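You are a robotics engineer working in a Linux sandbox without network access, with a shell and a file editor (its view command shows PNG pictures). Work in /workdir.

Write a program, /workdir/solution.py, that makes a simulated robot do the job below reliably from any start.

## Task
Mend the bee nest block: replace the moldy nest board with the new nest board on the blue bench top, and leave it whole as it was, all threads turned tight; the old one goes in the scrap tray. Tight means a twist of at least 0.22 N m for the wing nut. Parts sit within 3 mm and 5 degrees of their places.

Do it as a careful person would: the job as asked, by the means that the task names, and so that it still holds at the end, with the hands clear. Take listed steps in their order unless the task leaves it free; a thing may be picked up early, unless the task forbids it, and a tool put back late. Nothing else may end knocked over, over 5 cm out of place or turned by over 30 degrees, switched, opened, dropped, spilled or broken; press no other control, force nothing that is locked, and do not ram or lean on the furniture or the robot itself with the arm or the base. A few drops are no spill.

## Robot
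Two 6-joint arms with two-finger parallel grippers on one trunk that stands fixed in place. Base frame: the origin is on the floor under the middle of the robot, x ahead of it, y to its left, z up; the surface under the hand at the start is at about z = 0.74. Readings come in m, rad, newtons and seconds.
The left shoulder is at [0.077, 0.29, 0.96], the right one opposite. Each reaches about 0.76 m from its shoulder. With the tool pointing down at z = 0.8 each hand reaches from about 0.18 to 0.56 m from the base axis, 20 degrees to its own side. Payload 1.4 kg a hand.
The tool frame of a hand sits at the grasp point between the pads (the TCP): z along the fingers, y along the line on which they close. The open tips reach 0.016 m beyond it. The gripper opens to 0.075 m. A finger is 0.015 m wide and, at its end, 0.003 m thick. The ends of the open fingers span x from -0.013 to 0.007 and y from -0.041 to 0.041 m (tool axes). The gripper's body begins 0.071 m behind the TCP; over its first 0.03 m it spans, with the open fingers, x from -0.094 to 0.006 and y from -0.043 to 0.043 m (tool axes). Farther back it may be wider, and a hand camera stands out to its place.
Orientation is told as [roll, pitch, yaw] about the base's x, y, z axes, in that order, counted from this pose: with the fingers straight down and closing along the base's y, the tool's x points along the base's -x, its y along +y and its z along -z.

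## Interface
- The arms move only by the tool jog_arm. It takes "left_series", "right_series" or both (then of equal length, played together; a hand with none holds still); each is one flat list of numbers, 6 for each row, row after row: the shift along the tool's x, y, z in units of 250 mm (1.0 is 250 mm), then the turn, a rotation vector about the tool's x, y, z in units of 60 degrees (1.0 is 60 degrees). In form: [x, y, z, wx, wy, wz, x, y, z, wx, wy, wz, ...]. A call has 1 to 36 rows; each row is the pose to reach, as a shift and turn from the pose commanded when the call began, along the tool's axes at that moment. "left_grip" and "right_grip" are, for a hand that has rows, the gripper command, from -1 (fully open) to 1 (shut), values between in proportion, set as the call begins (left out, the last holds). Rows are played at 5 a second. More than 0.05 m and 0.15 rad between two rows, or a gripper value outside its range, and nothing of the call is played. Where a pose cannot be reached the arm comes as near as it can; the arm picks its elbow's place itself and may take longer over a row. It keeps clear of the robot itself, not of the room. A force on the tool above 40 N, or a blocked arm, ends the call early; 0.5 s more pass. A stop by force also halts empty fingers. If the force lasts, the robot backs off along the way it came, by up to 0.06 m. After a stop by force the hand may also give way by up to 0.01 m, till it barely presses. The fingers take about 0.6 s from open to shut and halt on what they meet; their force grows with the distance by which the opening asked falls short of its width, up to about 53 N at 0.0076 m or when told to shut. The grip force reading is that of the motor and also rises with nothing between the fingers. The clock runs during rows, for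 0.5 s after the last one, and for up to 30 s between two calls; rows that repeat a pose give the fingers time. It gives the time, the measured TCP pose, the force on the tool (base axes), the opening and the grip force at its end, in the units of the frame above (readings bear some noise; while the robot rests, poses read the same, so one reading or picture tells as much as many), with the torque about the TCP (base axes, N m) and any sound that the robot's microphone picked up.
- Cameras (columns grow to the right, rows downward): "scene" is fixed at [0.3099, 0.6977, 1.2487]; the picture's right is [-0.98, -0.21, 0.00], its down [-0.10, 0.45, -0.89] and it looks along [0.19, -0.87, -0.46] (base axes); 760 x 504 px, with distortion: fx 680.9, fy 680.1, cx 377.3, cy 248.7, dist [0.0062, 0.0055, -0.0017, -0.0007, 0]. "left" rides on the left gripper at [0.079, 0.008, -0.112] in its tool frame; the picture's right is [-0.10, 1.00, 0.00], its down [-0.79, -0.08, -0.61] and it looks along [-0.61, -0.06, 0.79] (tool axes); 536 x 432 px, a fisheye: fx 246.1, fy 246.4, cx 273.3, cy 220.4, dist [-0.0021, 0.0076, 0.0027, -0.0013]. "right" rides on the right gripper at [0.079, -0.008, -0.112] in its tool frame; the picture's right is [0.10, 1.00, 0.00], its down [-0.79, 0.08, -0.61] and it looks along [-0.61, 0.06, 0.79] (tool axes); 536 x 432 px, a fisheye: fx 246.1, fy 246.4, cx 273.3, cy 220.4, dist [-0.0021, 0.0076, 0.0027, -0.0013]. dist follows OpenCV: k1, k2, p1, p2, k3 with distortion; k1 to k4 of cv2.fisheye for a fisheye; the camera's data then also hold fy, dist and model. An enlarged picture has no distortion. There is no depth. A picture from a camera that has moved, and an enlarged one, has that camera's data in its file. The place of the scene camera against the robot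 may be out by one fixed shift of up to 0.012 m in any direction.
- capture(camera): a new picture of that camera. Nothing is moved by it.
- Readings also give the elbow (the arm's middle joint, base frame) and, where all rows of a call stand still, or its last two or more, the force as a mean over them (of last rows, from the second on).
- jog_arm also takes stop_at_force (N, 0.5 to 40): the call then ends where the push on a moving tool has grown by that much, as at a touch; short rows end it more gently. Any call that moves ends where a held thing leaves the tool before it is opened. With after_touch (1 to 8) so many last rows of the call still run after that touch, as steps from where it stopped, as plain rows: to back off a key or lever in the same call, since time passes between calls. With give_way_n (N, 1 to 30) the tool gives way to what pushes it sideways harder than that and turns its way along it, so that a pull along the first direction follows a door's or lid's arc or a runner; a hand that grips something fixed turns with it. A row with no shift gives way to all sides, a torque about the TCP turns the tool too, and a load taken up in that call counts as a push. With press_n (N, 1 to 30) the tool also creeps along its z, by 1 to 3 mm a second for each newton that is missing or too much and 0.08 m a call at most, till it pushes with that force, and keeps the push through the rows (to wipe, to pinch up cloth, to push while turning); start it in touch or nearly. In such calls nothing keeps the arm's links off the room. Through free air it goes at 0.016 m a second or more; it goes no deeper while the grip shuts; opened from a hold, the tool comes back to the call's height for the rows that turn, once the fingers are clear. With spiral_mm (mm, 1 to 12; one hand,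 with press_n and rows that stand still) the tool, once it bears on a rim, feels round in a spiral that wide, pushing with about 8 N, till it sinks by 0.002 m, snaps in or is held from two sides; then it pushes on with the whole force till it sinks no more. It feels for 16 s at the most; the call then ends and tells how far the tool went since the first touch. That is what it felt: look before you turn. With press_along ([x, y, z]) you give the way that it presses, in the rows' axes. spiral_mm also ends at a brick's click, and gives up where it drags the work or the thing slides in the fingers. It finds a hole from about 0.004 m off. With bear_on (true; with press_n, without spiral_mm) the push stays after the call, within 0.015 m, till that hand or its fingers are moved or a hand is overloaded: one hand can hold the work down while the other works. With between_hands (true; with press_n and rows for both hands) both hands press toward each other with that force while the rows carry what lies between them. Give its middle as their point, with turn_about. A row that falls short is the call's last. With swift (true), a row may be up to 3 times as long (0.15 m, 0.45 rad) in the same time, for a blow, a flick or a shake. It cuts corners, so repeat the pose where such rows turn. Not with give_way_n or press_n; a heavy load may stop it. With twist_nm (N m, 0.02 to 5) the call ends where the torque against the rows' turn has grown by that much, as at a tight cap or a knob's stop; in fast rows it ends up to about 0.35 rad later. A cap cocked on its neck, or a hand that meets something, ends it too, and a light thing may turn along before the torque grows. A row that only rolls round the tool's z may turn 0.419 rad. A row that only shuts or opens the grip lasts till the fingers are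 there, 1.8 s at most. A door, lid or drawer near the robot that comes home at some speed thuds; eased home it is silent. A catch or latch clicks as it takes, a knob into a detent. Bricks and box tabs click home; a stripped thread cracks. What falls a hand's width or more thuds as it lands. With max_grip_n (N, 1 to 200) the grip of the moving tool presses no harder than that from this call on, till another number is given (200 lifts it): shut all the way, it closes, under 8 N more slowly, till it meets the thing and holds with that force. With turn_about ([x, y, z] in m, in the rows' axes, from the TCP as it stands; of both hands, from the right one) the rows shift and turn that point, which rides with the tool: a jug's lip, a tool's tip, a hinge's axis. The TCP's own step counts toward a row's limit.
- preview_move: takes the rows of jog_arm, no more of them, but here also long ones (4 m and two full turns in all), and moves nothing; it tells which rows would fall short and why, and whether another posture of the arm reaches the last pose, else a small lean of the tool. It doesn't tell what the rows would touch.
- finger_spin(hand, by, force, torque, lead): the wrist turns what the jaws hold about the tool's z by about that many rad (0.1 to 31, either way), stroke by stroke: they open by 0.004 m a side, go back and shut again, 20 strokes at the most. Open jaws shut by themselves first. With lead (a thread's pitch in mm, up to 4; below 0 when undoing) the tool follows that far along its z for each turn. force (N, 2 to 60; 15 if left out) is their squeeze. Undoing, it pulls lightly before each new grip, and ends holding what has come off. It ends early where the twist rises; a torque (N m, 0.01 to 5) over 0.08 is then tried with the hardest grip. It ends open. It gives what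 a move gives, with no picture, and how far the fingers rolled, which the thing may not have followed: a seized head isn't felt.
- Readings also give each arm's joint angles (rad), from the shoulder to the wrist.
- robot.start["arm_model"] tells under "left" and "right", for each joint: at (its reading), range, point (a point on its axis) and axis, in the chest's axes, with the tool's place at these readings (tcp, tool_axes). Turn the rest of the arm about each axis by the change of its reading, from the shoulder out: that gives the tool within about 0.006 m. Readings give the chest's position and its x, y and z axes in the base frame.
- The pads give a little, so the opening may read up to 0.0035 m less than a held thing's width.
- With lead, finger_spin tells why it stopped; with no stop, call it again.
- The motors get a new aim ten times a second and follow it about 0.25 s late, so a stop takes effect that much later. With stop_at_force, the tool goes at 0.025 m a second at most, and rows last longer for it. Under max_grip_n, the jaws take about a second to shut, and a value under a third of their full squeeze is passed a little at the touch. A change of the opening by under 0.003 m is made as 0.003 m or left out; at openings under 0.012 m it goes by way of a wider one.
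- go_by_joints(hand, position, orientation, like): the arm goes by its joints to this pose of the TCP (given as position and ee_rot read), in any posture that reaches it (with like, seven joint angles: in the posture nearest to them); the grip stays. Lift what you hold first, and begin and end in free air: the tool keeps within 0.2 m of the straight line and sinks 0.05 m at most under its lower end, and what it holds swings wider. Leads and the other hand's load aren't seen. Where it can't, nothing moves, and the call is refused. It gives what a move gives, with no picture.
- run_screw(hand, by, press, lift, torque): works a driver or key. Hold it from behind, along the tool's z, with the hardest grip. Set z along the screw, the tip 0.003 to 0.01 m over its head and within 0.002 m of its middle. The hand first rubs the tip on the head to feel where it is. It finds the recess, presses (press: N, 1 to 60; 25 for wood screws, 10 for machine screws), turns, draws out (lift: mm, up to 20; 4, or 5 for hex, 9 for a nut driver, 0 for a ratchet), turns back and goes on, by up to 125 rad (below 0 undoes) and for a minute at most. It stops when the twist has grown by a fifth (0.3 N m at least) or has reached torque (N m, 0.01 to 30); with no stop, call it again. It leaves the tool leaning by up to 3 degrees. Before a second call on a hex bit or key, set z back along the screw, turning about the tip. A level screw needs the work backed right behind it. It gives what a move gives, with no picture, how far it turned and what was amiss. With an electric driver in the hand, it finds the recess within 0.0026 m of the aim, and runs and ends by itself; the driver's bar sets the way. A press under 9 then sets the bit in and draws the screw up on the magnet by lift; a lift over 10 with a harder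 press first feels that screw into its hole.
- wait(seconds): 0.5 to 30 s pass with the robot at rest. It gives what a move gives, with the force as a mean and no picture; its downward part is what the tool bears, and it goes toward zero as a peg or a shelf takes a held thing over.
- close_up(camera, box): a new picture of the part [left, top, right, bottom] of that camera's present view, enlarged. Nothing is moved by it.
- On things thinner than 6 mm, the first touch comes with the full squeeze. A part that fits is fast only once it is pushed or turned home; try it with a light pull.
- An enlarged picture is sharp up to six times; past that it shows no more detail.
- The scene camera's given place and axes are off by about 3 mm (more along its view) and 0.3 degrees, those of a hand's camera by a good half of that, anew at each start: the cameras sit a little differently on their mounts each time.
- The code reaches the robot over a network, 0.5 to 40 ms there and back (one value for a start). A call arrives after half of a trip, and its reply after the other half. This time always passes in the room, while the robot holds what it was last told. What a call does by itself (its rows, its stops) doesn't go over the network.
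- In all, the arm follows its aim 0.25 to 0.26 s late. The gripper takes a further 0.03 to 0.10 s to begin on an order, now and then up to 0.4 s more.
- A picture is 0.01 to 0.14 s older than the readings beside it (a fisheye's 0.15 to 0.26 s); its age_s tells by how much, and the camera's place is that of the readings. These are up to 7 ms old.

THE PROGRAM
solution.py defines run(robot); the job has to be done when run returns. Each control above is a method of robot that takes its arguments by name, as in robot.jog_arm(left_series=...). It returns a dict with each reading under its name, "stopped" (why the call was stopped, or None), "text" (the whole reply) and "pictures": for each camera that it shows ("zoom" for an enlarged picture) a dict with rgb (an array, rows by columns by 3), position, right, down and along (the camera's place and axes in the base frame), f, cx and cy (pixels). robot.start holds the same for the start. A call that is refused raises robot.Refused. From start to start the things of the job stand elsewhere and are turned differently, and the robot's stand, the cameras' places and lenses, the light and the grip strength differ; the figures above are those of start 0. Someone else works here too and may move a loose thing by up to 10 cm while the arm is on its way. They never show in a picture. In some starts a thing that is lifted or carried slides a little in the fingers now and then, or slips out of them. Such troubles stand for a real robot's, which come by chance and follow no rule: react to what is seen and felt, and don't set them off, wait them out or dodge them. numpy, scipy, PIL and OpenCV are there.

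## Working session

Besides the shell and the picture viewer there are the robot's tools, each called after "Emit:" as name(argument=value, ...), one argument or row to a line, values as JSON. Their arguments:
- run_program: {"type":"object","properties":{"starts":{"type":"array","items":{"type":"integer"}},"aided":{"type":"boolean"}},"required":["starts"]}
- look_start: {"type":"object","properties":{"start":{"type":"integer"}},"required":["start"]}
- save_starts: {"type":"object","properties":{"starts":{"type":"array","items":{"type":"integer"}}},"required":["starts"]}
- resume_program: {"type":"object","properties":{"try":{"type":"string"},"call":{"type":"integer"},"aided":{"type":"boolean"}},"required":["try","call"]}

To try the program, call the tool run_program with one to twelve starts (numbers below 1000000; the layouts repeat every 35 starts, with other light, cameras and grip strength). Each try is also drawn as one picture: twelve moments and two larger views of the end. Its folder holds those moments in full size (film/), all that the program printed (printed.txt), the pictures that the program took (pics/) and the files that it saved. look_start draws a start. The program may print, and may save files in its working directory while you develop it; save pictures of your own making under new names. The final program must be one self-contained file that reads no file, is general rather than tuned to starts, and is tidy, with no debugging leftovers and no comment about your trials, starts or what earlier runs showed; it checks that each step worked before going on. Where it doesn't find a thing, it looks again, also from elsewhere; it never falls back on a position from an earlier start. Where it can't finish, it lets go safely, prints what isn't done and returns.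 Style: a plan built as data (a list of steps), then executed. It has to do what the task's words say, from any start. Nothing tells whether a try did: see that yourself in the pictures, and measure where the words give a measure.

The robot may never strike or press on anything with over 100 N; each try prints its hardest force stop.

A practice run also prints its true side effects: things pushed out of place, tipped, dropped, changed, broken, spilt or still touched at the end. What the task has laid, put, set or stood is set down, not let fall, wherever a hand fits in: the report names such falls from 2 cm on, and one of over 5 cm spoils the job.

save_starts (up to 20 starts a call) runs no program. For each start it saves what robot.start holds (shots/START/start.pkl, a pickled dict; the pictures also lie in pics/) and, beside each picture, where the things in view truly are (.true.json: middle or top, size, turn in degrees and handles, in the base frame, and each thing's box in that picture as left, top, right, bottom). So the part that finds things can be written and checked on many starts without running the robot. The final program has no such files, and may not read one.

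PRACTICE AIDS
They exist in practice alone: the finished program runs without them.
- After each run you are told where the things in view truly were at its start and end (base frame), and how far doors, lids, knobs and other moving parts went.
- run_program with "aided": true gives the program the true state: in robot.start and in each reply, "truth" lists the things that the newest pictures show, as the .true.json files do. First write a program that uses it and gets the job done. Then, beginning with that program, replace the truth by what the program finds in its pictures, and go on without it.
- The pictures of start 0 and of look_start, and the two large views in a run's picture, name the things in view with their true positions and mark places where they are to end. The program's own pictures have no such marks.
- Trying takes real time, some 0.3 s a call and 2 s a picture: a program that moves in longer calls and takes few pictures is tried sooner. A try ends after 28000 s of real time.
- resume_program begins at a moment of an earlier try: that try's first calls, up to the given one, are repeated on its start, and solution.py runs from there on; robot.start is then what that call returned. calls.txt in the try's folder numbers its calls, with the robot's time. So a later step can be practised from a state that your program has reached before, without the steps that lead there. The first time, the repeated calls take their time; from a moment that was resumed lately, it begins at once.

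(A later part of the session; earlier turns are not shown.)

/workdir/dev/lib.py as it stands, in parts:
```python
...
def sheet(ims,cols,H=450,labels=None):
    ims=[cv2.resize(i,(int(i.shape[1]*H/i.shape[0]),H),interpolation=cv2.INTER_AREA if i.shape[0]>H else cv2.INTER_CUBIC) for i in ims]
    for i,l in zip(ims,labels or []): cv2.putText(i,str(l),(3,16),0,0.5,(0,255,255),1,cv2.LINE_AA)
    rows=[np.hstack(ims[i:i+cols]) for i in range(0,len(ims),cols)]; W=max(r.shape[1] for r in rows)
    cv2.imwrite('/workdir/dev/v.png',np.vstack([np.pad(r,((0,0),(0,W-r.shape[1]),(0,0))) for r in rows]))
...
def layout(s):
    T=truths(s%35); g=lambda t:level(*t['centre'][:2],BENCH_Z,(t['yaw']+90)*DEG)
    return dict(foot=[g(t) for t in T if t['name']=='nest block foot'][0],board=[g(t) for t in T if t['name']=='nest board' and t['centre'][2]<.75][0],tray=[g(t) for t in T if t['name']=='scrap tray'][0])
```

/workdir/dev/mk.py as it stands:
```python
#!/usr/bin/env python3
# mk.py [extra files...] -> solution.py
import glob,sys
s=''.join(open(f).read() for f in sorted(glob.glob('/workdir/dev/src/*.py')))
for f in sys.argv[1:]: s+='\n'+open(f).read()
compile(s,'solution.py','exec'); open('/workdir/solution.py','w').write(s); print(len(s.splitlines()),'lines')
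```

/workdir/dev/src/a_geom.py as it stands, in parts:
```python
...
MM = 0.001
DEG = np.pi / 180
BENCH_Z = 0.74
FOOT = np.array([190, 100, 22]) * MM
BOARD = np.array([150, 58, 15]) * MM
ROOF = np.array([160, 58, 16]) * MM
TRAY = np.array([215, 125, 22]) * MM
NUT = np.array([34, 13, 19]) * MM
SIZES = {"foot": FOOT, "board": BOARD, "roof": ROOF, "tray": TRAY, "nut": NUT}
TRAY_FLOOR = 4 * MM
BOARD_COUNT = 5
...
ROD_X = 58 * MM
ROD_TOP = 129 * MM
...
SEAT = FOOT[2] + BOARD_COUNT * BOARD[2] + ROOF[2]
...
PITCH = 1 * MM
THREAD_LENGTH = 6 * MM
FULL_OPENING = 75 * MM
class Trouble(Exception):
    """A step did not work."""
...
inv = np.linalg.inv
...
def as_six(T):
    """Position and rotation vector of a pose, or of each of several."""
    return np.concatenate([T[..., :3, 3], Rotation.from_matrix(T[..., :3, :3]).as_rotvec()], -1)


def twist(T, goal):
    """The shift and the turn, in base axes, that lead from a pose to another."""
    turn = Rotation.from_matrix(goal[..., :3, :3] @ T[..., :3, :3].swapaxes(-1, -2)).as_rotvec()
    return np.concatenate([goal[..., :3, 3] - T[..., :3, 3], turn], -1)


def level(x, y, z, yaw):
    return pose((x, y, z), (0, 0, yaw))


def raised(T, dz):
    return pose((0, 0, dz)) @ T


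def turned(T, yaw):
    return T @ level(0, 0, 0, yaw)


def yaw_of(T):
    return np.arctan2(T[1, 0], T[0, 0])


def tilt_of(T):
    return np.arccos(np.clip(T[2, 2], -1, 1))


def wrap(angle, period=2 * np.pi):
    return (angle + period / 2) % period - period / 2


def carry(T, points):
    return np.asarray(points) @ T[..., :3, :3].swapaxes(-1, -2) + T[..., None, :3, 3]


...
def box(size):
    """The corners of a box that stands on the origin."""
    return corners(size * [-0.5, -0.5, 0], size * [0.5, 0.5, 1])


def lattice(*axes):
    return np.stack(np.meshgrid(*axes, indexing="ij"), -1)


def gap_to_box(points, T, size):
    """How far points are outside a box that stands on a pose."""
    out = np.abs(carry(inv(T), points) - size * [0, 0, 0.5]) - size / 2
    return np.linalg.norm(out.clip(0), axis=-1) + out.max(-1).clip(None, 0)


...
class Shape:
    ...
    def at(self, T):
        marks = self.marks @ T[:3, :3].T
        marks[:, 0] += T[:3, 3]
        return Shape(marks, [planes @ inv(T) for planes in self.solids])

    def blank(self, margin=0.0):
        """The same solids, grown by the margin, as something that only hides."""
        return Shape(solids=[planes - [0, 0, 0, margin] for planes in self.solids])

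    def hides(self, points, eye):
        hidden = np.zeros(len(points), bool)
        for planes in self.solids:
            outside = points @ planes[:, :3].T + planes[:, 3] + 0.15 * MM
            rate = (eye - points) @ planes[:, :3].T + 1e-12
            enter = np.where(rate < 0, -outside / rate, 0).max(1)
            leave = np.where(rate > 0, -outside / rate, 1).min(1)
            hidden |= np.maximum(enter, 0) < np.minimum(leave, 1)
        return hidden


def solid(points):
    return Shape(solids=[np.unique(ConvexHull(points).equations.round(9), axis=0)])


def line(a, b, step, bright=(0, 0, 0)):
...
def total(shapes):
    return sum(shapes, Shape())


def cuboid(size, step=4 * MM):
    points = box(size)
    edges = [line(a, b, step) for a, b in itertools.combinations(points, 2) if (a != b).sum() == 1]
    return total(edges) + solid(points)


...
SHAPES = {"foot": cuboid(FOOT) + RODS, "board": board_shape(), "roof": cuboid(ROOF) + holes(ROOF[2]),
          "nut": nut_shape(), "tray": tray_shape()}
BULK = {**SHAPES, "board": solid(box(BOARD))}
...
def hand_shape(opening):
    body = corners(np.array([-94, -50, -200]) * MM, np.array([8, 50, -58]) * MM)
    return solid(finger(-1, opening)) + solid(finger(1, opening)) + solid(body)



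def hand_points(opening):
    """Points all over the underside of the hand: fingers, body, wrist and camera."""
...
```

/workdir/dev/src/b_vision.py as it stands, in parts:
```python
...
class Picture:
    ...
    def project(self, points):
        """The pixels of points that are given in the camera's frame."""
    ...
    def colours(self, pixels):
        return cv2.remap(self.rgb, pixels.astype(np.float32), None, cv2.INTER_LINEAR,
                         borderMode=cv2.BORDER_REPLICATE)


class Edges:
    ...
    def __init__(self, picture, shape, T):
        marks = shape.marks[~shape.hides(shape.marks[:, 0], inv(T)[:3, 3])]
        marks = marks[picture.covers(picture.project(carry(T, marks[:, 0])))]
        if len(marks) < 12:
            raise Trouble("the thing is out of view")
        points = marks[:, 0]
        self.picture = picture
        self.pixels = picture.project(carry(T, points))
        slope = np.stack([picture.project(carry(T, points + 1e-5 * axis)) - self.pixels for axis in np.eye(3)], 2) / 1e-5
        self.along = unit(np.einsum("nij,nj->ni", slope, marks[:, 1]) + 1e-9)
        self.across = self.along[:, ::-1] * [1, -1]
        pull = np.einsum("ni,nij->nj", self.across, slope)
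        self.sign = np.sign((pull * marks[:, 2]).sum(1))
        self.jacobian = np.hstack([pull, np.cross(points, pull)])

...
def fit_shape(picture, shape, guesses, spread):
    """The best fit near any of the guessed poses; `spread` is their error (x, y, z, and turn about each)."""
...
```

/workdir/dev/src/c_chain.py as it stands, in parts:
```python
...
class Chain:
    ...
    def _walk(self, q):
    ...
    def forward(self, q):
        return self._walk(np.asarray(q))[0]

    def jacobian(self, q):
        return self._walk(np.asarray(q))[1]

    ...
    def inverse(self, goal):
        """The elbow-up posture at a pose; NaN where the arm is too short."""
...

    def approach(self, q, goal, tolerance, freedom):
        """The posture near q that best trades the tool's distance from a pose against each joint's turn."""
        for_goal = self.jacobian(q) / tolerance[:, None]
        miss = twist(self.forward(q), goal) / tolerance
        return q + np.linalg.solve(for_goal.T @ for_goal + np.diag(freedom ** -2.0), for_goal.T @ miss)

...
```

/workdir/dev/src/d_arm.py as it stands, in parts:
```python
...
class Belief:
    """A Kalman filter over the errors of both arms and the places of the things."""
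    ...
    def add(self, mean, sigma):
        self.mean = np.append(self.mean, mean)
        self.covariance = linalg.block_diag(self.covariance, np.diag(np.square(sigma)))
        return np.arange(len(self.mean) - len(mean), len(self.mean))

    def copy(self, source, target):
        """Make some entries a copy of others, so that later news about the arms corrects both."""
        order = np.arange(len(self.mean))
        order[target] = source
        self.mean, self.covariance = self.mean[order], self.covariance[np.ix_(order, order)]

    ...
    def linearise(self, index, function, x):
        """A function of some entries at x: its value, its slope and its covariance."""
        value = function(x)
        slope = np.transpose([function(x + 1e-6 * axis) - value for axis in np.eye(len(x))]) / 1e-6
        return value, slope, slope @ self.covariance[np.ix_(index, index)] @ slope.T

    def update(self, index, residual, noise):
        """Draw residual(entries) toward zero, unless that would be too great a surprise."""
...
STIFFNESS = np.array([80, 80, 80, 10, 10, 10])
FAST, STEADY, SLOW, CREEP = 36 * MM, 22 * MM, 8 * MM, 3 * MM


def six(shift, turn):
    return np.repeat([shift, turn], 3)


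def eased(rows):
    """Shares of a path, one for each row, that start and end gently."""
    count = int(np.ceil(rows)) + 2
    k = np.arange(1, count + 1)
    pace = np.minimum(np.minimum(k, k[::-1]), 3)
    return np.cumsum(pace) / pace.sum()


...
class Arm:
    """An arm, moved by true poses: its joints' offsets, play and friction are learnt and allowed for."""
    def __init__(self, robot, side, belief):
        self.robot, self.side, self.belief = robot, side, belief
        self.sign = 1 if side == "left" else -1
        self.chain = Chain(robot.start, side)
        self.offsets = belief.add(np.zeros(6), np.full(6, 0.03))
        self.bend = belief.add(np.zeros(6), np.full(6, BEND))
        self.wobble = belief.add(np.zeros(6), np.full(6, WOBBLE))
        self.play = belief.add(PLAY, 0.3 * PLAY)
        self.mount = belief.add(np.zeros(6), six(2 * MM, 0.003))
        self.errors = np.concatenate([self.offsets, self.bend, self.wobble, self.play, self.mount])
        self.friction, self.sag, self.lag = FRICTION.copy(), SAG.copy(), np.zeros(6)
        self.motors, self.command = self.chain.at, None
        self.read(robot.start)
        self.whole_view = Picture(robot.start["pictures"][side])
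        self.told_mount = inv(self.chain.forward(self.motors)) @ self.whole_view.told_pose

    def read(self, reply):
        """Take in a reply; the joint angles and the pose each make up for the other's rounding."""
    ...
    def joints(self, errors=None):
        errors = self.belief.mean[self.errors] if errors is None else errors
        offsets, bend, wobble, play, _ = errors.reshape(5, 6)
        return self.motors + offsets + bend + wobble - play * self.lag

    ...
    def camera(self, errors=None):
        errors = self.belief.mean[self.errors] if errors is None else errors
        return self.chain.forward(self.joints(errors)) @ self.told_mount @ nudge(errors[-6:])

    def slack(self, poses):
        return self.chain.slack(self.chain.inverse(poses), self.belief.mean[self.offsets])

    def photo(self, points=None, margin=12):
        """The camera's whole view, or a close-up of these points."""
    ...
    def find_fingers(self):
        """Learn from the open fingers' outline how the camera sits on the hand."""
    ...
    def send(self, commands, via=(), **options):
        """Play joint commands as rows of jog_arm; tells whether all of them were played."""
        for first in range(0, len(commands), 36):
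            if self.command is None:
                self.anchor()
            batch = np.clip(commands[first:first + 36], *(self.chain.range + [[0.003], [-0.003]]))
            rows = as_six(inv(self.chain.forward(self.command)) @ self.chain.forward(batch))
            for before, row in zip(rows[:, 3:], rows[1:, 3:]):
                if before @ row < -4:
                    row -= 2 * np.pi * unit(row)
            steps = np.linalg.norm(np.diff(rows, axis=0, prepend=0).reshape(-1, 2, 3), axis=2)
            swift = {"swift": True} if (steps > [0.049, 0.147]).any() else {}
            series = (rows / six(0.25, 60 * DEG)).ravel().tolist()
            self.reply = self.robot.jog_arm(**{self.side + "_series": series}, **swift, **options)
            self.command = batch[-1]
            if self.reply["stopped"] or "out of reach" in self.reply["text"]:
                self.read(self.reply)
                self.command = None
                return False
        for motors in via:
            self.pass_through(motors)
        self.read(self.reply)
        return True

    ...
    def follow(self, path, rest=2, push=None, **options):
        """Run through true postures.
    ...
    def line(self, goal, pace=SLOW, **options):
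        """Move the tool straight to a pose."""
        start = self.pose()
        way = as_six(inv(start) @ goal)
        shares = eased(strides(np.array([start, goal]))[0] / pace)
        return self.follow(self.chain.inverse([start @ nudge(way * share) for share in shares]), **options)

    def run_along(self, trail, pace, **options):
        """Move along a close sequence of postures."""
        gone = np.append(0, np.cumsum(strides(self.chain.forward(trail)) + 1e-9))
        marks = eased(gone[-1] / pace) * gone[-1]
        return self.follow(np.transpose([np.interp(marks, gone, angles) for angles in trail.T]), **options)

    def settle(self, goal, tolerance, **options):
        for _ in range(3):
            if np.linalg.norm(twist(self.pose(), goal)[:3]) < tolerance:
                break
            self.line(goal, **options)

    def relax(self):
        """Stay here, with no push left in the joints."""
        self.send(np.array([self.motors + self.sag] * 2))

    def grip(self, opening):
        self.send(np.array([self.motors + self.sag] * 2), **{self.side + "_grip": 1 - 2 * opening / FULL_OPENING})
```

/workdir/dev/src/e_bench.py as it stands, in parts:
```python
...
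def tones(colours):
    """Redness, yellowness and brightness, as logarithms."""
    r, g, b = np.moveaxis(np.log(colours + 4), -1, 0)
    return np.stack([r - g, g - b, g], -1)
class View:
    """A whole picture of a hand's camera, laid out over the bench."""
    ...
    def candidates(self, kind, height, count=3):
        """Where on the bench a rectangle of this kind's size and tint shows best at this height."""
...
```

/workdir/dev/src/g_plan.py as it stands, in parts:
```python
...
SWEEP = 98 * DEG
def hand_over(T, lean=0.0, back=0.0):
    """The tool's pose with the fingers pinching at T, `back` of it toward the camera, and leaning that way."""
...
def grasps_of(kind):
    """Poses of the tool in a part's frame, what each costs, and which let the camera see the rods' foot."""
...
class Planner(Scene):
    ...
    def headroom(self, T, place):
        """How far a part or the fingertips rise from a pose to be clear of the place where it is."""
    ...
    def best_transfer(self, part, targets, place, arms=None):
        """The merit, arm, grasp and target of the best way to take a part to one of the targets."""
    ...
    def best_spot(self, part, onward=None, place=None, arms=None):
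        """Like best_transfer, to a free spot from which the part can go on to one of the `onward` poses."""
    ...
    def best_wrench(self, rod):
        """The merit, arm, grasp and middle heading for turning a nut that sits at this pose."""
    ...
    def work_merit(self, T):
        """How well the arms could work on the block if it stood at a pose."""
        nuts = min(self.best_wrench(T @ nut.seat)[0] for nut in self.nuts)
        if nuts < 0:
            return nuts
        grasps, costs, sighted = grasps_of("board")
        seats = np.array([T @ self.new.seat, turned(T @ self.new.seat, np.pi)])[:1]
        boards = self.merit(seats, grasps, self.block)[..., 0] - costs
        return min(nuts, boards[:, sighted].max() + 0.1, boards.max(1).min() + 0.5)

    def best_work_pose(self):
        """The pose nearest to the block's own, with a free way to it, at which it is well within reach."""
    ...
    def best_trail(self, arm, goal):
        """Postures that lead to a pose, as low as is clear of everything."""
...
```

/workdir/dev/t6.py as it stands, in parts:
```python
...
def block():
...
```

```bash
cd /workdir; cp -r dev/src dev/src_bak1
python3 - <<'E'
import re
def sub(f,a,b):
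    s=open(f).read(); assert s.count(a)==1,(f,a,s.count(a)); open(f,'w').write(s.replace(a,b))
G='dev/src/a_geom.py'; V='dev/src/b_vision.py'; C='dev/src/c_chain.py'; A='dev/src/d_arm.py'; S='dev/src/f_scene.py'; P='dev/src/g_plan.py'
sub(G,'''        return hidden


def solid''','''        return hidden

    def seen_from(self, eye):
        return self.marks[~self.hides(self.marks[:, 0], eye)]


def solid''')
sub(G,'''solid(body)



def hand_points''','''solid(body)


def hand_points''')
sub(G,'''def yaw_of(T):''','''def distance(A, B):
    return np.linalg.norm(A[..., :3, 3] - B[..., :3, 3], axis=-1)


def yaw_of(T):''')
sub(V,'''shape.marks[~shape.hides(shape.marks[:, 0], inv(T)[:3, 3])]''','''shape.seen_from(inv(T)[:3, 3])''')
sub(C,'''    def approach(self, q, goal, tolerance, freedom):
        """The posture near q that best trades the tool's distance from a pose against each joint's turn."""
        for_goal = self.jacobian(q) / tolerance[:, None]
        miss = twist(self.forward(q), goal) / tolerance
        return''','''    def approach(self, q, goal, tolerance, freedom, load=np.eye(4)):
        """The posture near q that best trades the distance of the tool's load from a pose against each joint's turn."""
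        T, J = self._walk(np.asarray(q))
        J[:3] += np.cross(J[3:].T, (T @ load - T)[:3, 3]).T
        for_goal, miss = J / tolerance[:, None], twist(T @ load, goal) / tolerance
        return''')
sub(A,'''        """Play joint commands as rows of jog_arm; tells whether all of them were played."""''','''        """Play joint commands as rows of jog_arm; False if they ended at the twist that was asked for."""''')
sub(A,'''                self.command = None
                return False
''','''                self.command = None
                if "torque" in (self.reply["stopped"] or "") and "twist_nm" in options:
                    return False
                raise Trouble(f"the {self.side} arm stopped short: {self.reply['stopped'] or 'out of reach'}")
''')
sub(A,'''            if np.linalg.norm(twist(self.pose(), goal)[:3]) < tolerance:''','''            if distance(self.pose(), goal) < tolerance:''')
sub(A,'''        self.send(np.array([self.motors + self.sag] * 2), **{self.side + "_grip": 1 - 2 * opening / FULL_OPENING})
''','''        self.send(np.array([self.motors + self.sag] * 4), **{self.side + "_grip": 1 - 2 * opening / FULL_OPENING})

    def dipped(self, depth):
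        """The posture with the tool lowered by the shoulder alone, which is the truest way down."""
        q = self.joints()
        q[1] -= depth / self.chain.jacobian(q)[2, 1]
        return q

    def dip(self, depth):
        self.follow(np.linspace(self.joints(), self.dipped(depth), 4)[1:], push=TOUCH)

''')
sub(A,'''FAST, STEADY, SLOW, CREEP = 36 * MM, 22 * MM, 8 * MM, 3 * MM
''','''FAST, STEADY, SLOW, CREEP = 36 * MM, 22 * MM, 8 * MM, 3 * MM
TOUCH, UP = np.zeros(3), np.array([0, 0, 1.0])
''')
E
cat > dev/src/f_scene.py <<'E'

# ---------------------------------------------------------------- the things, and looking at them

QUALITY = {"foot": 0.35, "board": 0.42, "roof": 0.4, "tray": 0.4, "nut": 0.35}
WIDE = np.array([10 * MM, 10 * MM, 8 * MM, 0.04, 0.04, 0.08])


class Place:
    """Where on the bench something stands: x, y and yaw, as entries of the belief."""

    def __init__(self, belief, T):
        self.belief = belief
        self.index = belief.add(np.zeros(3), np.zeros(3))
        self.move(T)

    def pose(self, entries=None):
        x, y, yaw = self.belief.mean[self.index] if entries is None else entries
        return level(x, y, BENCH_Z, yaw)

    def move(self, T):
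        self.belief.mean[self.index] = [*T[:2, 3], yaw_of(T)]

    def loosen(self, doubt):
        self.belief.loosen(self.index, [doubt, doubt, 10 * doubt])


class Thing:
    """A thing at an offset from its base, which is a place or the arm that holds it.

    `seat` is its pose in the whole block; `missing` tells that it is not where it was last known to be.
    """

    def __init__(self, name, kind, seat=None):
        self.name, self.kind, self.size, self.seat = name, kind, SIZES[kind], seat
        self.base, self.offset, self.missing = None, np.eye(4), True

    def pose(self):
        return self.base.pose() @ self.offset

    def corners(self):
        return carry(self.pose(), box(self.size))

    def attach(self, base, offset):
        self.base, self.offset, self.missing = base, offset, False


class Scene:
    """The things of the job, and what the hands' cameras tell of them."""

    def __init__(self, robot):
        self.belief = Belief()
        self.arms = [Arm(robot, side, self.belief) for side in ("left", "right")]
        self.block = Place(self.belief, np.eye(4))
        self.foot = Thing("the block", "foot", np.eye(4))
        self.layers = [Thing(f"nest board {k + 1}", "board", level(0, 0, FOOT[2] + k * BOARD[2], 0))
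                       for k in range(BOARD_COUNT)]
        self.layers.append(Thing("the roof", "roof", level(0, 0, SEAT - ROOF[2], 0)))
        self.nuts = [Thing(f"wing nut {k + 1}", "nut", level(x, 0, SEAT, 90 * DEG))
                     for k, x in enumerate((ROD_X, -ROD_X))]
        self.new, self.tray = Thing("the new nest board", "board"), Thing("the scrap tray", "tray")
        self.things = [self.foot, *self.layers, *self.nuts, self.new, self.tray]
        for part in (self.foot, *self.layers, *self.nuts):
            part.attach(self.block, part.seat)
        self.foot.missing, self.map = True, None

    def known(self):
        return [thing for thing in self.things if thing.base is not None]

    def held(self, arm):
        return next((thing for thing in self.things if thing.base is arm), None)

    def stack(self):
        """The layers that are on the rods, from the bottom up."""
        layers = [thing for thing in self.things if thing.base is self.block and thing.kind in ("board", "roof")]
        return sorted(layers, key=lambda layer: layer.offset[2, 3])

    def put(self, thing, T, doubt):
        """Note that a thing stands by itself at about this pose."""
        thing.attach(Place(self.belief, T), level(0, 0, T[2, 3] - BENCH_Z, 0))
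        thing.base.loosen(doubt)

    def shape_of(self, thing):
        """A thing's shape, and the things that this shape stands for."""
        shape, stack = SHAPES[thing.kind], self.stack() if thing is self.foot else []
        if stack:
            shape += SHAPES[stack[-1].kind].at(stack[-1].seat)
        if len(stack) > 1:
            shape += cuboid(BOARD * [1, 1, len(stack) - 1]).at(stack[0].seat)
        return shape, [thing, *stack]

    def fit(self, arm, thing, T, spread, picture=None, turns=(0,)):
        """A thing's pose in the camera's frame, from about T; None if the picture does not show it there."""
        shape, members = self.shape_of(thing)
        others = [BULK[other.kind].at(other.pose()) for other in self.known() if other not in members]
        cover = total(others).blank(0.4 * MM) + hand_shape(arm.opening).at(arm.pose()).blank(0.8 * MM)
        if picture is None:
            points = (shape.at(T) + cover).seen_from(arm.camera()[:3, 3])[:, 0]
            if len(points) < 12:
                return None
            picture = arm.photo(np.vstack([points + 2 * spread[:3] * way for way in (-1, 1)]))
        guesses = [turned(T, turn) for turn in turns]
        fits = [fit_shape(picture, shape + cover.at(inv(G)), [inv(arm.camera()) @ G], spread) for G in guesses]
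        best = max(filter(None, fits), key=lambda fit: fit.quality, default=None)
        return best if best and best.quality > QUALITY[thing.kind] else None

    def learn(self, arm, thing, fit):
        """Correct a standing thing's place, and the arm's errors, by a fit; False if the two disagree."""
        floor = np.array([0.3, 0.3, 5, 100, 100, 30]) * MM if thing.kind == "nut" else six(0.25 * MM, 0.001)
        seen = inv(fit.pose)
        if np.cos(yaw_of(arm.camera() @ fit.pose) - yaw_of(thing.pose())) < 0:
            seen = level(0, 0, 0, np.pi) @ seen
        return self.belief.update(
            np.append(arm.errors, thing.base.index),
            lambda x: as_six(seen @ inv(arm.camera(x[:-3])) @ thing.base.pose(x[-3:]) @ thing.offset),
            2 * fit.covariance + np.diag(floor ** 2))

    def locate(self, arm, thing, doubt, picture=None):
        """Look for a standing thing near its known place, from which it may have moved by `doubt`."""
        thing.base.loosen(doubt)
        index, expected = np.append(arm.errors, thing.base.index), inv(thing.pose()) @ arm.camera()
        _, _, covariance = self.belief.linearise(
            index, lambda x: as_six(expected @ inv(arm.camera(x[:-3])) @ thing.base.pose(x[-3:]) @ thing.offset),
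            self.belief.mean[index])
        spread = np.minimum(np.sqrt(np.diag(covariance)) + six(0.6 * MM, 0.002), WIDE)
        if thing.kind == "nut":
            spread[5] = 0.25
        fit = self.fit(arm, thing, thing.pose(), spread, picture)
        return fit is not None and self.learn(arm, thing, fit)

    def look(self, arm, thing, doubt=1 * MM, picture=None):
        if not (self.locate(arm, thing, doubt, picture) or self.locate(arm, thing, 6 * MM)):
            thing.missing = True
            raise Trouble(f"{thing.name} is not where it was")

    def spot(self, arm, thing, view):
        """Look for a standing thing all over a view."""
        top = [thing, *self.stack()][-1] if thing is self.foot else thing
        height = top.size[2] + (top.seat[2, 3] if thing is self.foot else 0)
        taken = [other for other in self.known() if other.base is not thing.base and not other.missing]
        for T in view.candidates(top.kind, height, 4):
            if any(gap_to_box(T[None, :3, 3], other.pose(), other.size) < 20 * MM for other in taken
                   if "tray" not in (other.kind, thing.kind)):
                continue
            fit = self.fit(arm, thing, T, WIDE)
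            if fit is None:
                continue
            if thing is self.foot and thing.missing:
                turn = wrap(yaw_of(T) - yaw_of(thing.pose()), np.pi)
                self.block.move(level(*T[:3, 3], yaw_of(thing.pose()) + turn))
                self.block.loosen(50 * MM)
            elif thing.missing:
                self.put(thing, T, 50 * MM)
            thing.missing = not self.learn(arm, thing, fit)
            if not thing.missing:
                return True
        return False

    def check_grip(self, part):
        if abs(part.base.opening - part.size[1]) > 5 * MM:
            raise Trouble(f"{part.name} is not in the fingers")

    def gauge_held(self, part, picture=None):
        """Measure how a part sits in the fingers."""
        self.check_grip(part)
        arm = part.base
        close = np.array([2.5 * MM, 0.6 * MM, 2 * MM, 0.012, 0.04, 0.15 if part.kind == "nut" else 0.01])
        fit = (self.fit(arm, part, part.pose(), close, picture)
               or self.fit(arm, part, part.pose(), close * [4, 1, 3, 1, 5, 2]))
        if fit is None:
            raise Trouble(f"cannot make out {part.name} in the fingers")
        part.offset = inv(arm.pose()) @ arm.camera() @ fit.pose

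    def nut_photo(self, arm, nut):
        return arm.photo(carry(nut.pose(), corners((-0.04, -0.04, -0.005), (0.04, 0.04, 0.02))))

    def gauge_nut(self, arm, nut, search=False):
        """Measure the block, and the turn and the height of a nut on its rod."""
        picture = self.nut_photo(arm, nut)
        self.look(arm, self.foot, picture=picture)
        spread = np.array([0.5 * MM, 0.5 * MM, 1.5 * MM, 0.003, 0.003, 0.15])
        fit = None if search else self.fit(arm, nut, nut.pose(), spread, picture)
        if fit is None or fit.quality < 0.5:
            fit = self.fit(arm, nut, nut.pose(), spread, picture, np.arange(0, 180, 20) * DEG)
        if fit is None:
            raise Trouble(f"cannot make out {nut.name} on its rod")
        found = inv(self.block.pose()) @ arm.camera() @ fit.pose
        nut.offset = level(nut.seat[0, 3], 0, found[2, 3], yaw_of(found))

    def shades(self, arm):
        """How bright the side of each nest board in the block is."""
        picture = arm.photo(carry(self.block.pose(), box(np.append(ROOF[:2], SEAT))))
        side = np.sign((inv(self.block.pose()) @ arm.camera())[1, 3])
        face = lattice(np.linspace(-0.06, 0.06, 30), [side * BOARD[1] / 2], np.linspace(4, 11, 4) * MM).reshape(-1, 3)
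        pixels = [picture.project(carry(inv(arm.camera()) @ board.pose(), face)) for board in self.layers[:-1]]
        return np.median(tones(picture.colours(np.array(pixels))).sum(2), axis=1)

    def clearance(self, points, ignore=None):
        """How far points are from all that stands on the bench, but for what stands at one place."""
        gaps = [np.full(points.shape[:-1], 1.0) if self.map is None else self.map.gap(points)]
        gaps += [np.linalg.norm(points[..., :2] - arm.chain.points[0, :2], axis=-1) - 0.07 for arm in self.arms]
        for thing in self.known():
            if isinstance(thing.base, Place) and not (ignore and distance(thing.base.pose(), ignore.pose()) < 25 * MM):
                gaps.append(gap_to_box(points, thing.pose(), thing.size))
                if thing is self.foot:
                    gaps.append(gap_to_box(points, thing.pose(), np.array([2 * ROD_X + 8 * MM, 20 * MM, ROD_TOP])))
        return np.min(gaps, 0)
E
cat > dev/src/h_hands.py <<'E'


# ---------------------------------------------------------------- handling

HOVER = 4.5 * MM
AIMS = np.array([(0, 0, 0), (0, 0, 0), (0, 0, 0), (1, 0, 0), (-1, 0, 0), (0, 1, 0), (0, -1, 0),
                 (0, 0, 14), (0, 0, -14), (2, 0, 0), (-2, 0, 0)]) * MM


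class Hands(Planner):
    """Taking, carrying and putting down. Each method checks its work and raises Trouble if it failed."""

    def park(self, arm):
        goal = hand_over(level(0.2, 0.42 * arm.sign, 0.99, 30 * DEG * arm.sign))
        if distance(arm.pose(), goal) > 50 * MM:
            arm.run_along(self.best_trail(arm, goal), FAST)

    def travel(self, arm, goal):
        self.park(next(other for other in self.arms if other is not arm))
        arm.run_along(self.best_trail(arm, goal), STEADY if self.held(arm) else FAST)

    def open_hand(self, arm):
        if arm.opening < FULL_OPENING - 2 * MM:
            arm.grip(FULL_OPENING)

    def withdraw(self, arm, height):
        """Go straight up, by this much or as far as the arm reaches."""
        poses = np.array([raised(arm.pose(), share * height) for share in np.linspace(1, 0, 11)])
        arm.line(poses[(arm.slack(poses) > min(0, arm.slack(poses[-1]) - 0.01)).argmax()], STEADY / 2)

    def height_of(self, part):
        return part.pose()[2, 3] - BENCH_Z

    def grasp(self, arm, part, grasp):
        """Close the fingers on a standing part."""
        witness, planned = self.foot if part.base is self.block else part, part.pose()
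        self.open_hand(arm)
        self.travel(arm, raised(planned @ grasp, self.headroom(planned, part.base)))
        self.look(arm, witness, 2 * MM)
        if distance(planned, part.pose()) > 25 * MM:
            raise Trouble(f"{part.name} has moved")
        arm.line(raised(part.pose() @ grasp, 22 * MM), STEADY / 2)
        self.look(arm, witness)
        arm.line(part.pose() @ grasp)
        self.look(arm, witness, 0.5 * MM)
        arm.settle(part.pose() @ grasp, 1.3 * MM)
        if distance(arm.pose(), part.pose() @ grasp) > 3.5 * MM:
            raise Trouble(f"the fingers did not get round {part.name}")
        arm.grip(0)
        if abs(arm.opening - part.size[1]) > 5 * MM:
            raise Trouble(f"the fingers missed {part.name}")

    def take(self, arm, part, grasp):
        """Lift a part clear of where it is, unless it is in the hand already."""
        if part.base is arm:
            return
        place = part.base
        self.grasp(arm, part, grasp)
        offset = inv(arm.pose()) @ part.pose()
        offset[1, 3] = 0
        part.attach(arm, offset)
        if place is self.block:
            self.glide(part, ROD_TOP + 3 * MM)
        self.withdraw(arm, 14 * MM if place is self.block else 35 * MM)
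        self.gauge_held(part)

    def lower(self, part, target):
        """Lower a held part until it rests at about this pose."""
        arm = part.base
        arm.line(raised(target, 6 * MM) @ inv(part.offset))
        arm.settle(raised(target, 6 * MM) @ inv(part.offset), 3 * MM)
        if self.height_of(part) > target[2, 3] - BENCH_Z + 11 * MM:
            raise Trouble(f"something is in the way of {part.name}")
        for depth in np.array([4, 8, 12]) * MM:
            arm.line(raised(target, -depth) @ inv(part.offset), CREEP, push=TOUCH)
            if part.pose()[2, 3] - target[2, 3] + depth > 2.5 * MM:
                return
        raise Trouble(f"nothing bears {part.name}")

    def set_down(self, part, target, support=None):
        """Stand a held part at a pose on the bench, or on a support and in keeping with where that is."""
        arm = part.base
        self.travel(arm, raised(target, 40 * MM) @ inv(part.offset))
        self.gauge_held(part)
        self.lower(part, target)
        self.check_grip(part)
        resting = level(*part.pose()[:2, 3], target[2, 3], yaw_of(part.pose()))
        arm.relax()
        arm.grip(FULL_OPENING)
        self.put(part, resting, 2 * MM)
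        self.withdraw(arm, 40 * MM)
        self.look(arm, part, 2 * MM)

    def on_rods(self, part, height):
        """The tool's pose with a held part in line with the rods, the way round that it is now."""
        turn = yaw_of(part.pose()) - yaw_of(self.block.pose())
        turn -= 0 if part.kind == "nut" else wrap(turn, np.pi)
        return self.block.pose() @ level(part.seat[0, 3], 0, height, turn) @ inv(part.offset)

    def glide(self, part, height):
        """Slide a held part up or down the rods, in short steps, never forcing it."""
        arm, sticking = part.base, 0
        while abs(height - self.height_of(part)) > 2.5 * MM:
            step = np.clip(height - self.height_of(part), -13 * MM, 13 * MM)
            before = self.height_of(part)
            arm.line(self.on_rods(part, before + step), SLOW, push=TOUCH, rest=1)
            if (self.height_of(part) - before) / step < 0.5:
                arm.relax()
                sticking += 1
                if sticking > 4:
                    raise Trouble(f"{part.name} sticks on the rods")
                self.sight(part)

    def sight(self, part):
        """Measure how a held part sits in the fingers and where the block is."""
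        arm = part.base
        self.gauge_held(part)
        self.look(arm, self.foot)

    def line_up(self, part, aim):
        """Bring a held part to where a dip lands its holes on the tips of the rods."""
        arm = part.base
        goal = self.on_rods(part, ROD_TOP - 0.5 * MM) @ part.offset @ level(aim[0], aim[1], 0, aim[2])
        holes = [(0, 0, 0)] if part.kind == "nut" else [(-ROD_X, 0, 0), (ROD_X, 0, 0)]
        tolerance = np.array([0.1, 0.1, 0.1, 15, 15, 50 if part.kind == "nut" else 2]) * MM
        for _ in range(8):
            drop = part.pose()[2, 3] - goal[2, 3]
            landing = arm.chain.forward(arm.dipped(drop)) @ part.offset
            miss = np.linalg.norm((carry(landing, holes) - carry(goal, holes))[:, :2], axis=1).max()
            if miss < 0.45 * MM and 1.5 * MM < drop < 9 * MM and tilt_of(landing) < 1.5 * DEG:
                break
            by_wrist = arm.chain.approach(arm.dipped(drop), goal, tolerance, np.array([1e-5, 1, 1e-5, 1, 1, 1]),
                                          part.offset)
            if tilt_of(arm.chain.forward(by_wrist) @ part.offset) > 1.2 * DEG or not 2.5 * MM < drop < 9 * MM:
                posture = arm.chain.inverse(goal @ inv(part.offset))
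                posture[1] += HOVER / arm.chain.jacobian(posture)[2, 1]
                arm.line(arm.chain.forward(posture), rest=1)
            else:
                by_wrist[:3] = arm.joints()[:3]
                arm.follow(by_wrist[None], push=TOUCH)
        return part.pose()[2, 3] - goal[2, 3]

    def thread(self, part, target, height):
        """Take a held part over the rods, turned like the target, and down them to a height."""
        arm = part.base
        self.travel(arm, raised(target, BENCH_Z + ROD_TOP + 18 * MM - target[2, 3]) @ inv(part.offset))
        self.sight(part)
        arm.line(self.on_rods(part, ROD_TOP + HOVER + 1.5 * MM))
        for aim in AIMS:
            self.line_up(part, aim)
            self.sight(part)
            arm.dip(self.line_up(part, aim) + 3 * MM)
            arm.dip(3.5 * MM)
            if self.height_of(part) > ROD_TOP - 4.5 * MM:
                arm.dip(3.5 * MM)
            if self.height_of(part) < ROD_TOP - 4.5 * MM:
                break
            arm.dip(self.height_of(part) - ROD_TOP - HOVER)
        else:
            raise Trouble(f"{part.name} does not go onto the rods")
        self.glide(part, height + 2 * MM)
        arm.line(self.on_rods(part, height - 3 * MM), CREEP, push=TOUCH)
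        self.check_grip(part)

    def bring(self, part, targets, place):
        """Get a part into a hand that can take it to one of the targets, and give that target."""
        merit, arm, grasp, target = self.best_transfer(part, targets, place)
        if merit < 0.25:
            detour, other, first_grasp, spot = self.best_spot(part, targets, place)
            if detour > merit + 0.1:
                self.take(other, part, first_grasp)
                self.set_down(part, spot)
                merit, arm, grasp, target = self.best_transfer(part, targets, place)
        if merit < -0.25:
            raise Trouble(f"no hand can take {part.name} to its place")
        self.take(arm, part, grasp)
        return target

    def shift_block(self, place):
        """Carry the bolted block, just off the bench, to a place."""
        roof = self.layers[-1]
        grasps, costs, _ = grasps_of("roof")
        ends = np.array([roof.pose(), place.pose() @ roof.offset])
        merit = self.merit(ends, grasps, self.block).min(2) - costs - 8 * np.abs(grasps[:, 0, 3])
        a, g = np.unravel_index(merit.argmax(), merit.shape)
        arm = self.arms[a]
        self.grasp(arm, roof, grasps[g])
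        offset = inv(arm.pose()) @ self.block.pose()
        try:
            arm.line(raised(arm.pose(), 5 * MM), CREEP, push=BLOCK_WEIGHT * UP)
            arm.line(raised(place.pose(), 5 * MM) @ inv(offset), SLOW, push=BLOCK_WEIGHT * UP)
            arm.settle(raised(place.pose(), 3 * MM) @ inv(offset), 1.5 * MM, push=BLOCK_WEIGHT * UP)
            arm.line(raised(place.pose(), -2 * MM) @ inv(offset), CREEP, push=TOUCH)
        finally:
            self.block.move(arm.pose() @ offset)
            self.block.loosen(2 * MM)
        self.open_hand(arm)
        self.withdraw(arm, 45 * MM)
        self.look(arm, self.foot, 2 * MM)


# ---------------------------------------------------------------- turning a wing nut

QUARTER = 90 * DEG
LOOSEN, TIGHTEN = 1, -1
BLOCK_WEIGHT = 5.0
LIGHT_GRIP = NUT[1] - 4 * MM
TIGHT_READING = 0.4


class Wrench:
    """A hand that turns a nut in half turns. Headings are counted from the middle of its stroke."""

    def __init__(self, hands, nut):
        self.hands, self.nut = hands, nut
        _, self.arm, self.grasp, self.middle = hands.best_wrench(hands.block.pose() @ nut.seat)

    def rise(self):
        return self.hands.height_of(self.nut) - SEAT

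    def heading(self):
        return wrap(yaw_of(self.arm.pose() @ inv(self.grasp)) - self.middle)

    def nut_at(self, heading, rise):
        return level(*(self.hands.block.pose() @ self.nut.seat)[:3, 3] + rise * UP, self.middle + heading)

    def tool(self, heading, rise):
        return self.nut_at(heading, rise) @ self.grasp

    def start(self, way):
        """The heading, as far back as can be, at which the fingers fit beside the wings."""
        wings = way * (yaw_of(self.nut.pose()) - self.middle)
        return way * max(wrap(wings + 30 * DEG, np.pi) - 30 * DEG, -QUARTER)

    def sweep(self, heading, pace, lead=0.0, **options):
        first, rise = self.heading(), self.rise()
        turns = eased(abs(heading - first) / pace) * (heading - first)
        poses = [self.tool(first + turn, rise + lead * turn / (2 * np.pi)) for turn in turns]
        return self.arm.follow(self.arm.chain.inverse(poses), **options)

    def come(self, way):
        """Bring the open fingers round the nut."""
        self.hands.open_hand(self.arm)
        self.hands.travel(self.arm, self.tool(self.start(way), self.rise() + 35 * MM))
        self.hands.look(self.arm, self.hands.foot, 2 * MM)
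        self.hands.gauge_nut(self.arm, self.nut, search=True)
        self.arm.line(self.tool(self.heading(), self.rise()))

    def engage(self, way, opening):
        """Swing the open fingers back and close them on the nut."""
        self.hands.open_hand(self.arm)
        for _ in range(3):
            if abs(self.start(way) - self.heading()) > 12 * DEG:
                self.sweep(self.start(way), 0.3)
            self.hands.gauge_nut(self.arm, self.nut)
            if abs(self.start(way) - self.heading()) <= 12 * DEG:
                break
        self.arm.settle(self.tool(self.heading(), self.rise()), 1.3 * MM, rest=1)
        self.arm.grip(opening)
        if abs(self.arm.opening - NUT[1]) > 5 * MM:
            raise Trouble(f"the fingers missed {self.nut.name}")

    def turn(self, heading, pace, push, **options):
        """Turn the gripped nut, pushing it up or down the while; False if the twist stopped it."""
        first = self.heading()
        done = self.sweep(heading, pace, PITCH, rest=1, push=push * UP, **options)
        turn = self.heading() - first
        self.nut.offset = turned(raised(self.nut.offset, PITCH * turn / (2 * np.pi)), turn)
        return done

    def is_free(self, held):
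        """Whether the nut, at this offset from the tool, has left its thread."""
        hands, arm = self.hands, self.arm
        if (arm.pose() @ held)[2, 3] - BENCH_Z - SEAT < THREAD_LENGTH + 1.5 * MM:
            return False
        fit = hands.fit(arm, hands.foot, hands.block.pose(), six(2 * MM, 0.015))
        return bool(fit) and (inv(arm.camera() @ fit.pose) @ arm.pose() @ held)[2, 3] - SEAT > THREAD_LENGTH + 2 * MM

    def unscrew(self):
        """Turn the nut off its thread and lift it from the rod."""
        self.come(LOOSEN)
        for _ in range(24):
            seated = self.rise() < 0.7 * MM
            self.engage(LOOSEN, 0 if seated else LIGHT_GRIP)
            held, last = inv(self.arm.pose()) @ self.nut.pose(), self.rise() > THREAD_LENGTH - 1.1 * MM
            self.turn(QUARTER, 0.12 if seated else 0.2, -8 if seated else 2.5 * last, twist_nm=0.8)
            if last and self.is_free(held):
                self.nut.attach(self.arm, held)
                self.arm.grip(0)
                self.hands.glide(self.nut, ROD_TOP + 3 * MM)
                self.hands.withdraw(self.arm, 14 * MM)
                return self.hands.gauge_held(self.nut)
        raise Trouble(f"{self.nut.name} does not come off")

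    def start_thread(self):
        """Set the held nut on its rod and give it a first half turn."""
        self.hands.thread(self.nut, self.nut_at(QUARTER, 0), SEAT + THREAD_LENGTH)
        turn = yaw_of(self.nut.pose()) - yaw_of(self.hands.block.pose())
        self.nut.attach(self.hands.block, level(self.nut.seat[0, 3], 0, SEAT + THREAD_LENGTH, turn))
        self.arm.grip(LIGHT_GRIP)
        self.turn(-QUARTER, 0.2, -2.5, twist_nm=0.2)

    def run_down(self):
        """Turn the nut down until it touches the roof."""
        for _ in range(24):
            self.engage(TIGHTEN, LIGHT_GRIP)
            if self.rise() > 1.1 * MM:
                self.turn(-QUARTER, 0.2, -2.5 * (self.rise() > THREAD_LENGTH - 1.2 * MM), twist_nm=0.2)
            elif not self.turn(-QUARTER, 0.08, -6, twist_nm=0.1):
                return
        raise Trouble(f"{self.nut.name} does not run down")

    def tighten(self):
        """Turn the seated nut on in small steps, pressing so that the block holds still, until it is tight."""
        for _ in range(3):
            self.engage(TIGHTEN, 0)
            firm = 0
            for heading in np.arange(self.heading() - 5 * DEG, -SWEEP, -5 * DEG):
                self.turn(heading, 0.1, -12)
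                firm = firm + 1 if abs(self.arm.twist) > TIGHT_READING else 0
                if firm == 2 or abs(self.arm.twist) > 1.3 * TIGHT_READING:
                    return
        raise Trouble(f"{self.nut.name} does not get tight")

    def leave(self):
        self.arm.relax()
        self.hands.open_hand(self.arm)
        self.hands.gauge_nut(self.arm, self.nut)
        self.hands.withdraw(self.arm, 35 * MM)
        if self.rise() > 1.5 * MM:
            raise Trouble(f"{self.nut.name} is not down on the roof")
E
cat > dev/src/i_job.py <<'E'


# ---------------------------------------------------------------- the job

LOOKOUTS = [(0.3, 0.17, 0), (0.27, 0.34, 20), (0.33, 0.06, -22), (0.36, 0.25, 0), (0.2, 0.14, -15)]
ATTEMPTS = 5


class Job(Hands):
    """The steps of the plan. Each can be run again after a trouble, and goes on from where things are."""

    def __init__(self, robot):
        super().__init__(robot)
        self.moldy, self.pile = None, []
        self.home = Place(self.belief, np.eye(4))

    def view_from(self, arm, lookout):
        """Go to a lookout and look for the things whose place is not known."""
        x, y, yaw = lookout
        self.open_hand(arm)
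        self.travel(arm, hand_over(level(x, y * arm.sign, 0.99, yaw * DEG * arm.sign), 17 * DEG))
        picture, hand = arm.photo(), hand_shape(arm.opening).blank(2 * MM)
        if not arm.fingers_found:
            arm.fingers_found = arm.find_fingers()
        for thing in self.things:
            if thing.missing or thing is self.foot:
                self.spot(arm, thing, View(picture, arm.camera(), hand.at(arm.pose())))
        return View(picture, arm.camera(), hand.at(arm.pose()))

    def survey(self):
        """Find every thing and the free room on the bench, from more lookouts if need be."""
        views = []
        for lookouts in (LOOKOUTS[:2], LOOKOUTS[2:]):
            views += [self.view_from(arm, lookout) for arm in self.arms if not self.held(arm) for lookout in lookouts]
            lost = [thing.name for thing in self.things if thing.missing]
            if not lost:
                self.map = Map(views, [thing for thing in self.things if isinstance(thing.base, Place)])
                return
        raise Trouble("cannot find " + " or ".join(lost))

    def find_moldy(self):
        """Tell the moldy board by its dark side."""
        for lookout in LOOKOUTS:
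            for arm in self.arms[::-1]:
                self.view_from(arm, lookout)
                if abs((inv(self.block.pose()) @ arm.camera())[1, 3]) < 0.1:
                    continue
                shades = self.shades(arm)
                if np.diff(np.sort(shades))[0] > 0.25:
                    self.moldy = self.layers[shades.argmin()]
                    self.moldy.name, self.new.seat = "the moldy board", self.moldy.seat
                    self.belief.copy(self.block.index, self.home.index)
                    return
        raise Trouble("no board looks moldy")

    def bring_block_near(self):
        goal = self.best_work_pose()
        if distance(goal, self.block.pose()) > 5 * MM:
            self.shift_block(Place(self.belief, goal))

    def take_off_nut(self, nut):
        if nut.base is self.block:
            Wrench(self, nut).unscrew()
        if nut.base in self.arms:
            self.set_down(nut, self.best_nut_spot(nut))

    def lay_aside(self, layer):
        """Take the top layer off the rods and onto the pile, or start a pile with it."""
        if layer.base is not self.block and layer.base not in self.arms:
            return
        if self.pile:
            top = self.pile[-1]
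            on_top = raised(top.pose(), top.size[2])
            target = self.bring(layer, np.array([on_top, turned(on_top, np.pi)]), top.base)
        else:
            _, arm, grasp, target = self.best_spot(layer, (self.block.pose() @ layer.seat)[None], self.block)
            self.take(arm, layer, grasp)
        self.set_down(layer, target)
        self.pile.append(layer)

    def in_tray(self, board):
        inside = np.abs(carry(inv(self.tray.pose()), board.corners())[:, :2]) < TRAY[:2] / 2
        return isinstance(board.base, Place) and inside.all()

    def scrap(self, board):
        if self.in_tray(board):
            return
        spots = np.array([level(x * MM, 0, TRAY_FLOOR, (yaw + flip) * DEG) for flip in (0, 180)
                          for x, yaw in ((0, 0), (12, 0), (-12, 0), (0, 10), (0, -10), (10, 10), (-10, 10),
                                         (10, -10), (-10, -10))])
        target = self.bring(board, self.tray.pose() @ spots, self.tray.base)
        arm, spot = board.base, inv(self.tray.pose()) @ target
        self.travel(arm, raised(target, 70 * MM) @ inv(board.offset))
        self.look(arm, self.tray, 2 * MM)
        self.set_down(board, self.tray.pose() @ spot)
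        if not self.in_tray(board):
            raise Trouble(f"{board.name} is not in the tray")

    def put_on(self, layer):
        if layer.base is self.block:
            return
        seat = self.block.pose() @ layer.seat
        target = self.bring(layer, np.array([seat, turned(seat, np.pi)] if layer is self.new else [seat]), self.block)
        arm = layer.base
        self.thread(layer, target, layer.seat[2, 3])
        if self.height_of(layer) - layer.seat[2, 3] > 3 * MM:
            raise Trouble(f"{layer.name} is not down on its seat")
        arm.relax()
        arm.grip(FULL_OPENING)
        layer.attach(self.block, layer.seat)
        self.withdraw(arm, self.headroom(seat, self.block))
        self.look(arm, self.foot)

    def screw_on(self, nut):
        wrench = Wrench(self, nut)
        if nut.base is self.block:
            wrench.come(TIGHTEN)
        else:
            self.bring_nut(wrench)
            wrench.start_thread()
        wrench.run_down()
        wrench.leave()

    def bring_nut(self, wrench):
        nut, arm = wrench.nut, wrench.arm
        if nut.base is not arm:
            grasps = np.array([wrench.grasp, level(0, 0, 0, np.pi) @ wrench.grasp])
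            merit = self.merit(nut.pose()[None], grasps, nut.base)[self.arms.index(arm), :, 0]
            self.take(arm, nut, grasps[merit.argmax()])

    def best_nut_spot(self, nut):
        return self.best_spot(nut, arms=[nut.base])[3]

    def tighten(self, nut):
        wrench = Wrench(self, nut)
        wrench.come(TIGHTEN)
        wrench.tighten()
        wrench.leave()

    def return_block(self):
        for _ in range(3):
            if np.abs(carry(self.block.pose(), box(FOOT)) - carry(self.home.pose(), box(FOOT))).max() < 2.5 * MM:
                return
            self.shift_block(self.home)
        if distance(self.block.pose(), self.home.pose()) > 15 * MM:
            raise Trouble("the block is not back in its place")

    def stand_clear(self):
        for arm in self.arms:
            self.park(arm)

    def recover(self):
        """After a trouble: free the hands, and find what is not where it was."""
        for arm in self.arms:
            part = self.held(arm)
            if part and abs(arm.opening - part.size[1]) > 5 * MM:
                part.base, part.missing = None, True
            if not self.held(arm):
                self.open_hand(arm)
            if arm.pose()[2, 3] < 0.92:
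                self.withdraw(arm, 0.92 - arm.pose()[2, 3])
        if any(thing.missing for thing in self.things):
            self.survey()


def first_steps(job):
    return [("find the things on the bench", job.survey),
            ("tell which board is moldy", job.find_moldy)]


def repair_steps(job):
    above = job.layers[job.layers.index(job.moldy) + 1:]
    return [("bring the block within easy reach", job.bring_block_near),
            *[(f"take off {nut.name}", job.take_off_nut, nut) for nut in job.nuts],
            *[(f"lay {layer.name} aside", job.lay_aside, layer) for layer in above[::-1]],
            ("put the moldy board in the scrap tray", job.scrap, job.moldy),
            *[(f"put {layer.name} on the block", job.put_on, layer) for layer in [job.new, *above]],
            *[(f"screw {nut.name} on", job.screw_on, nut) for nut in job.nuts],
            *[(f"tighten {nut.name}", job.tighten, nut) for nut in job.nuts],
            ("put the block back in its place", job.return_block),
            ("take the hands away", job.stand_clear)]


def execute(robot, job, plan):
    """Run the steps in their order, each until it has worked; tells whether all of them did."""
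    for k, (what, action, *things) in enumerate(plan):
        for attempt in range(ATTEMPTS):
            try:
                if attempt:
                    job.recover()
                action(*things)
                print("done:", what)
                break
            except (Trouble, robot.Refused) as trouble:
                print(f"trying to {what}: {trouble}")
        else:
            print("not done:", "; ".join(step[0] for step in plan[k:]))
            return False
    return True


def run(robot):
    job = Job(robot)
    if execute(robot, job, first_steps(job)) and execute(robot, job, repair_steps(job)):
        print("The nest block is mended.")
E
python3 - <<'E'
def sub(f,a,b):
    s=open(f).read(); assert s.count(a)==1,(f,a,s.count(a)); open(f,'w').write(s.replace(a,b))
sub('/workdir/dev/src/d_arm.py','''        self.motors, self.command = self.chain.at, None
''','''        self.motors, self.command, self.fingers_found = self.chain.at, None, False
''')
E
python3 dev/mk.py; python3 - <<'E'
import sys; sys.path.insert(0,'/workdir/dev'); from lib import *
print([int(yaw_of(layout(s)['board'])/DEG) for s in range(35)])
print(os.listdir('/workdir/runs/013_start1'))
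E
```

```text
1747 lines
[2, -153, 158, -143, -59, -153, 111, -131, -175, -153, -10, 83, -116, -6, 166, -18, 4, 166, 98, 119, -158, 34, -164, -70, -129, -6, 149, 173, 177, -72, 78, -167, -43, -83, -167]
['film', 'calls.txt', 'solution.py', 'printed.txt', 'pics', 'log.pkl', 'film.png']
```

```bash
cd /workdir; python3 - <<'E'
import sys; sys.path.insert(0,'/workdir/dev'); from lib import *
ims=[];lab=[]
for s in range(35):
    for c in ('scene','left'):
        T=json.load(open(f'shots/{s}/pics/000_{c}.true.json'))['things']
        b=[t for t in T if t['name']=='nest board' and 'centre' in t and t['centre'][2]<.75 and 'box' in t]
        if not b: continue
        x0,y0,x1,y1=b[0]['box']; im=pickle.load(open(f'shots/{s}/start.pkl','rb'))['pictures'][c]['rgb'][...,::-1]
        if c=='scene' and y1<500 and len(ims)<12 and x1-x0>80:
            cx,cy=(x0+x1)/2,(y0+y1)/2
            ims.append(cv2.getRectSubPix(np.ascontiguousarray(im),(200,150),(cx,cy))); lab.append(f'{s} {b[0]["yaw"]}')
sheet(ims,4,300,lab)
E
```

```text
(no output)
```

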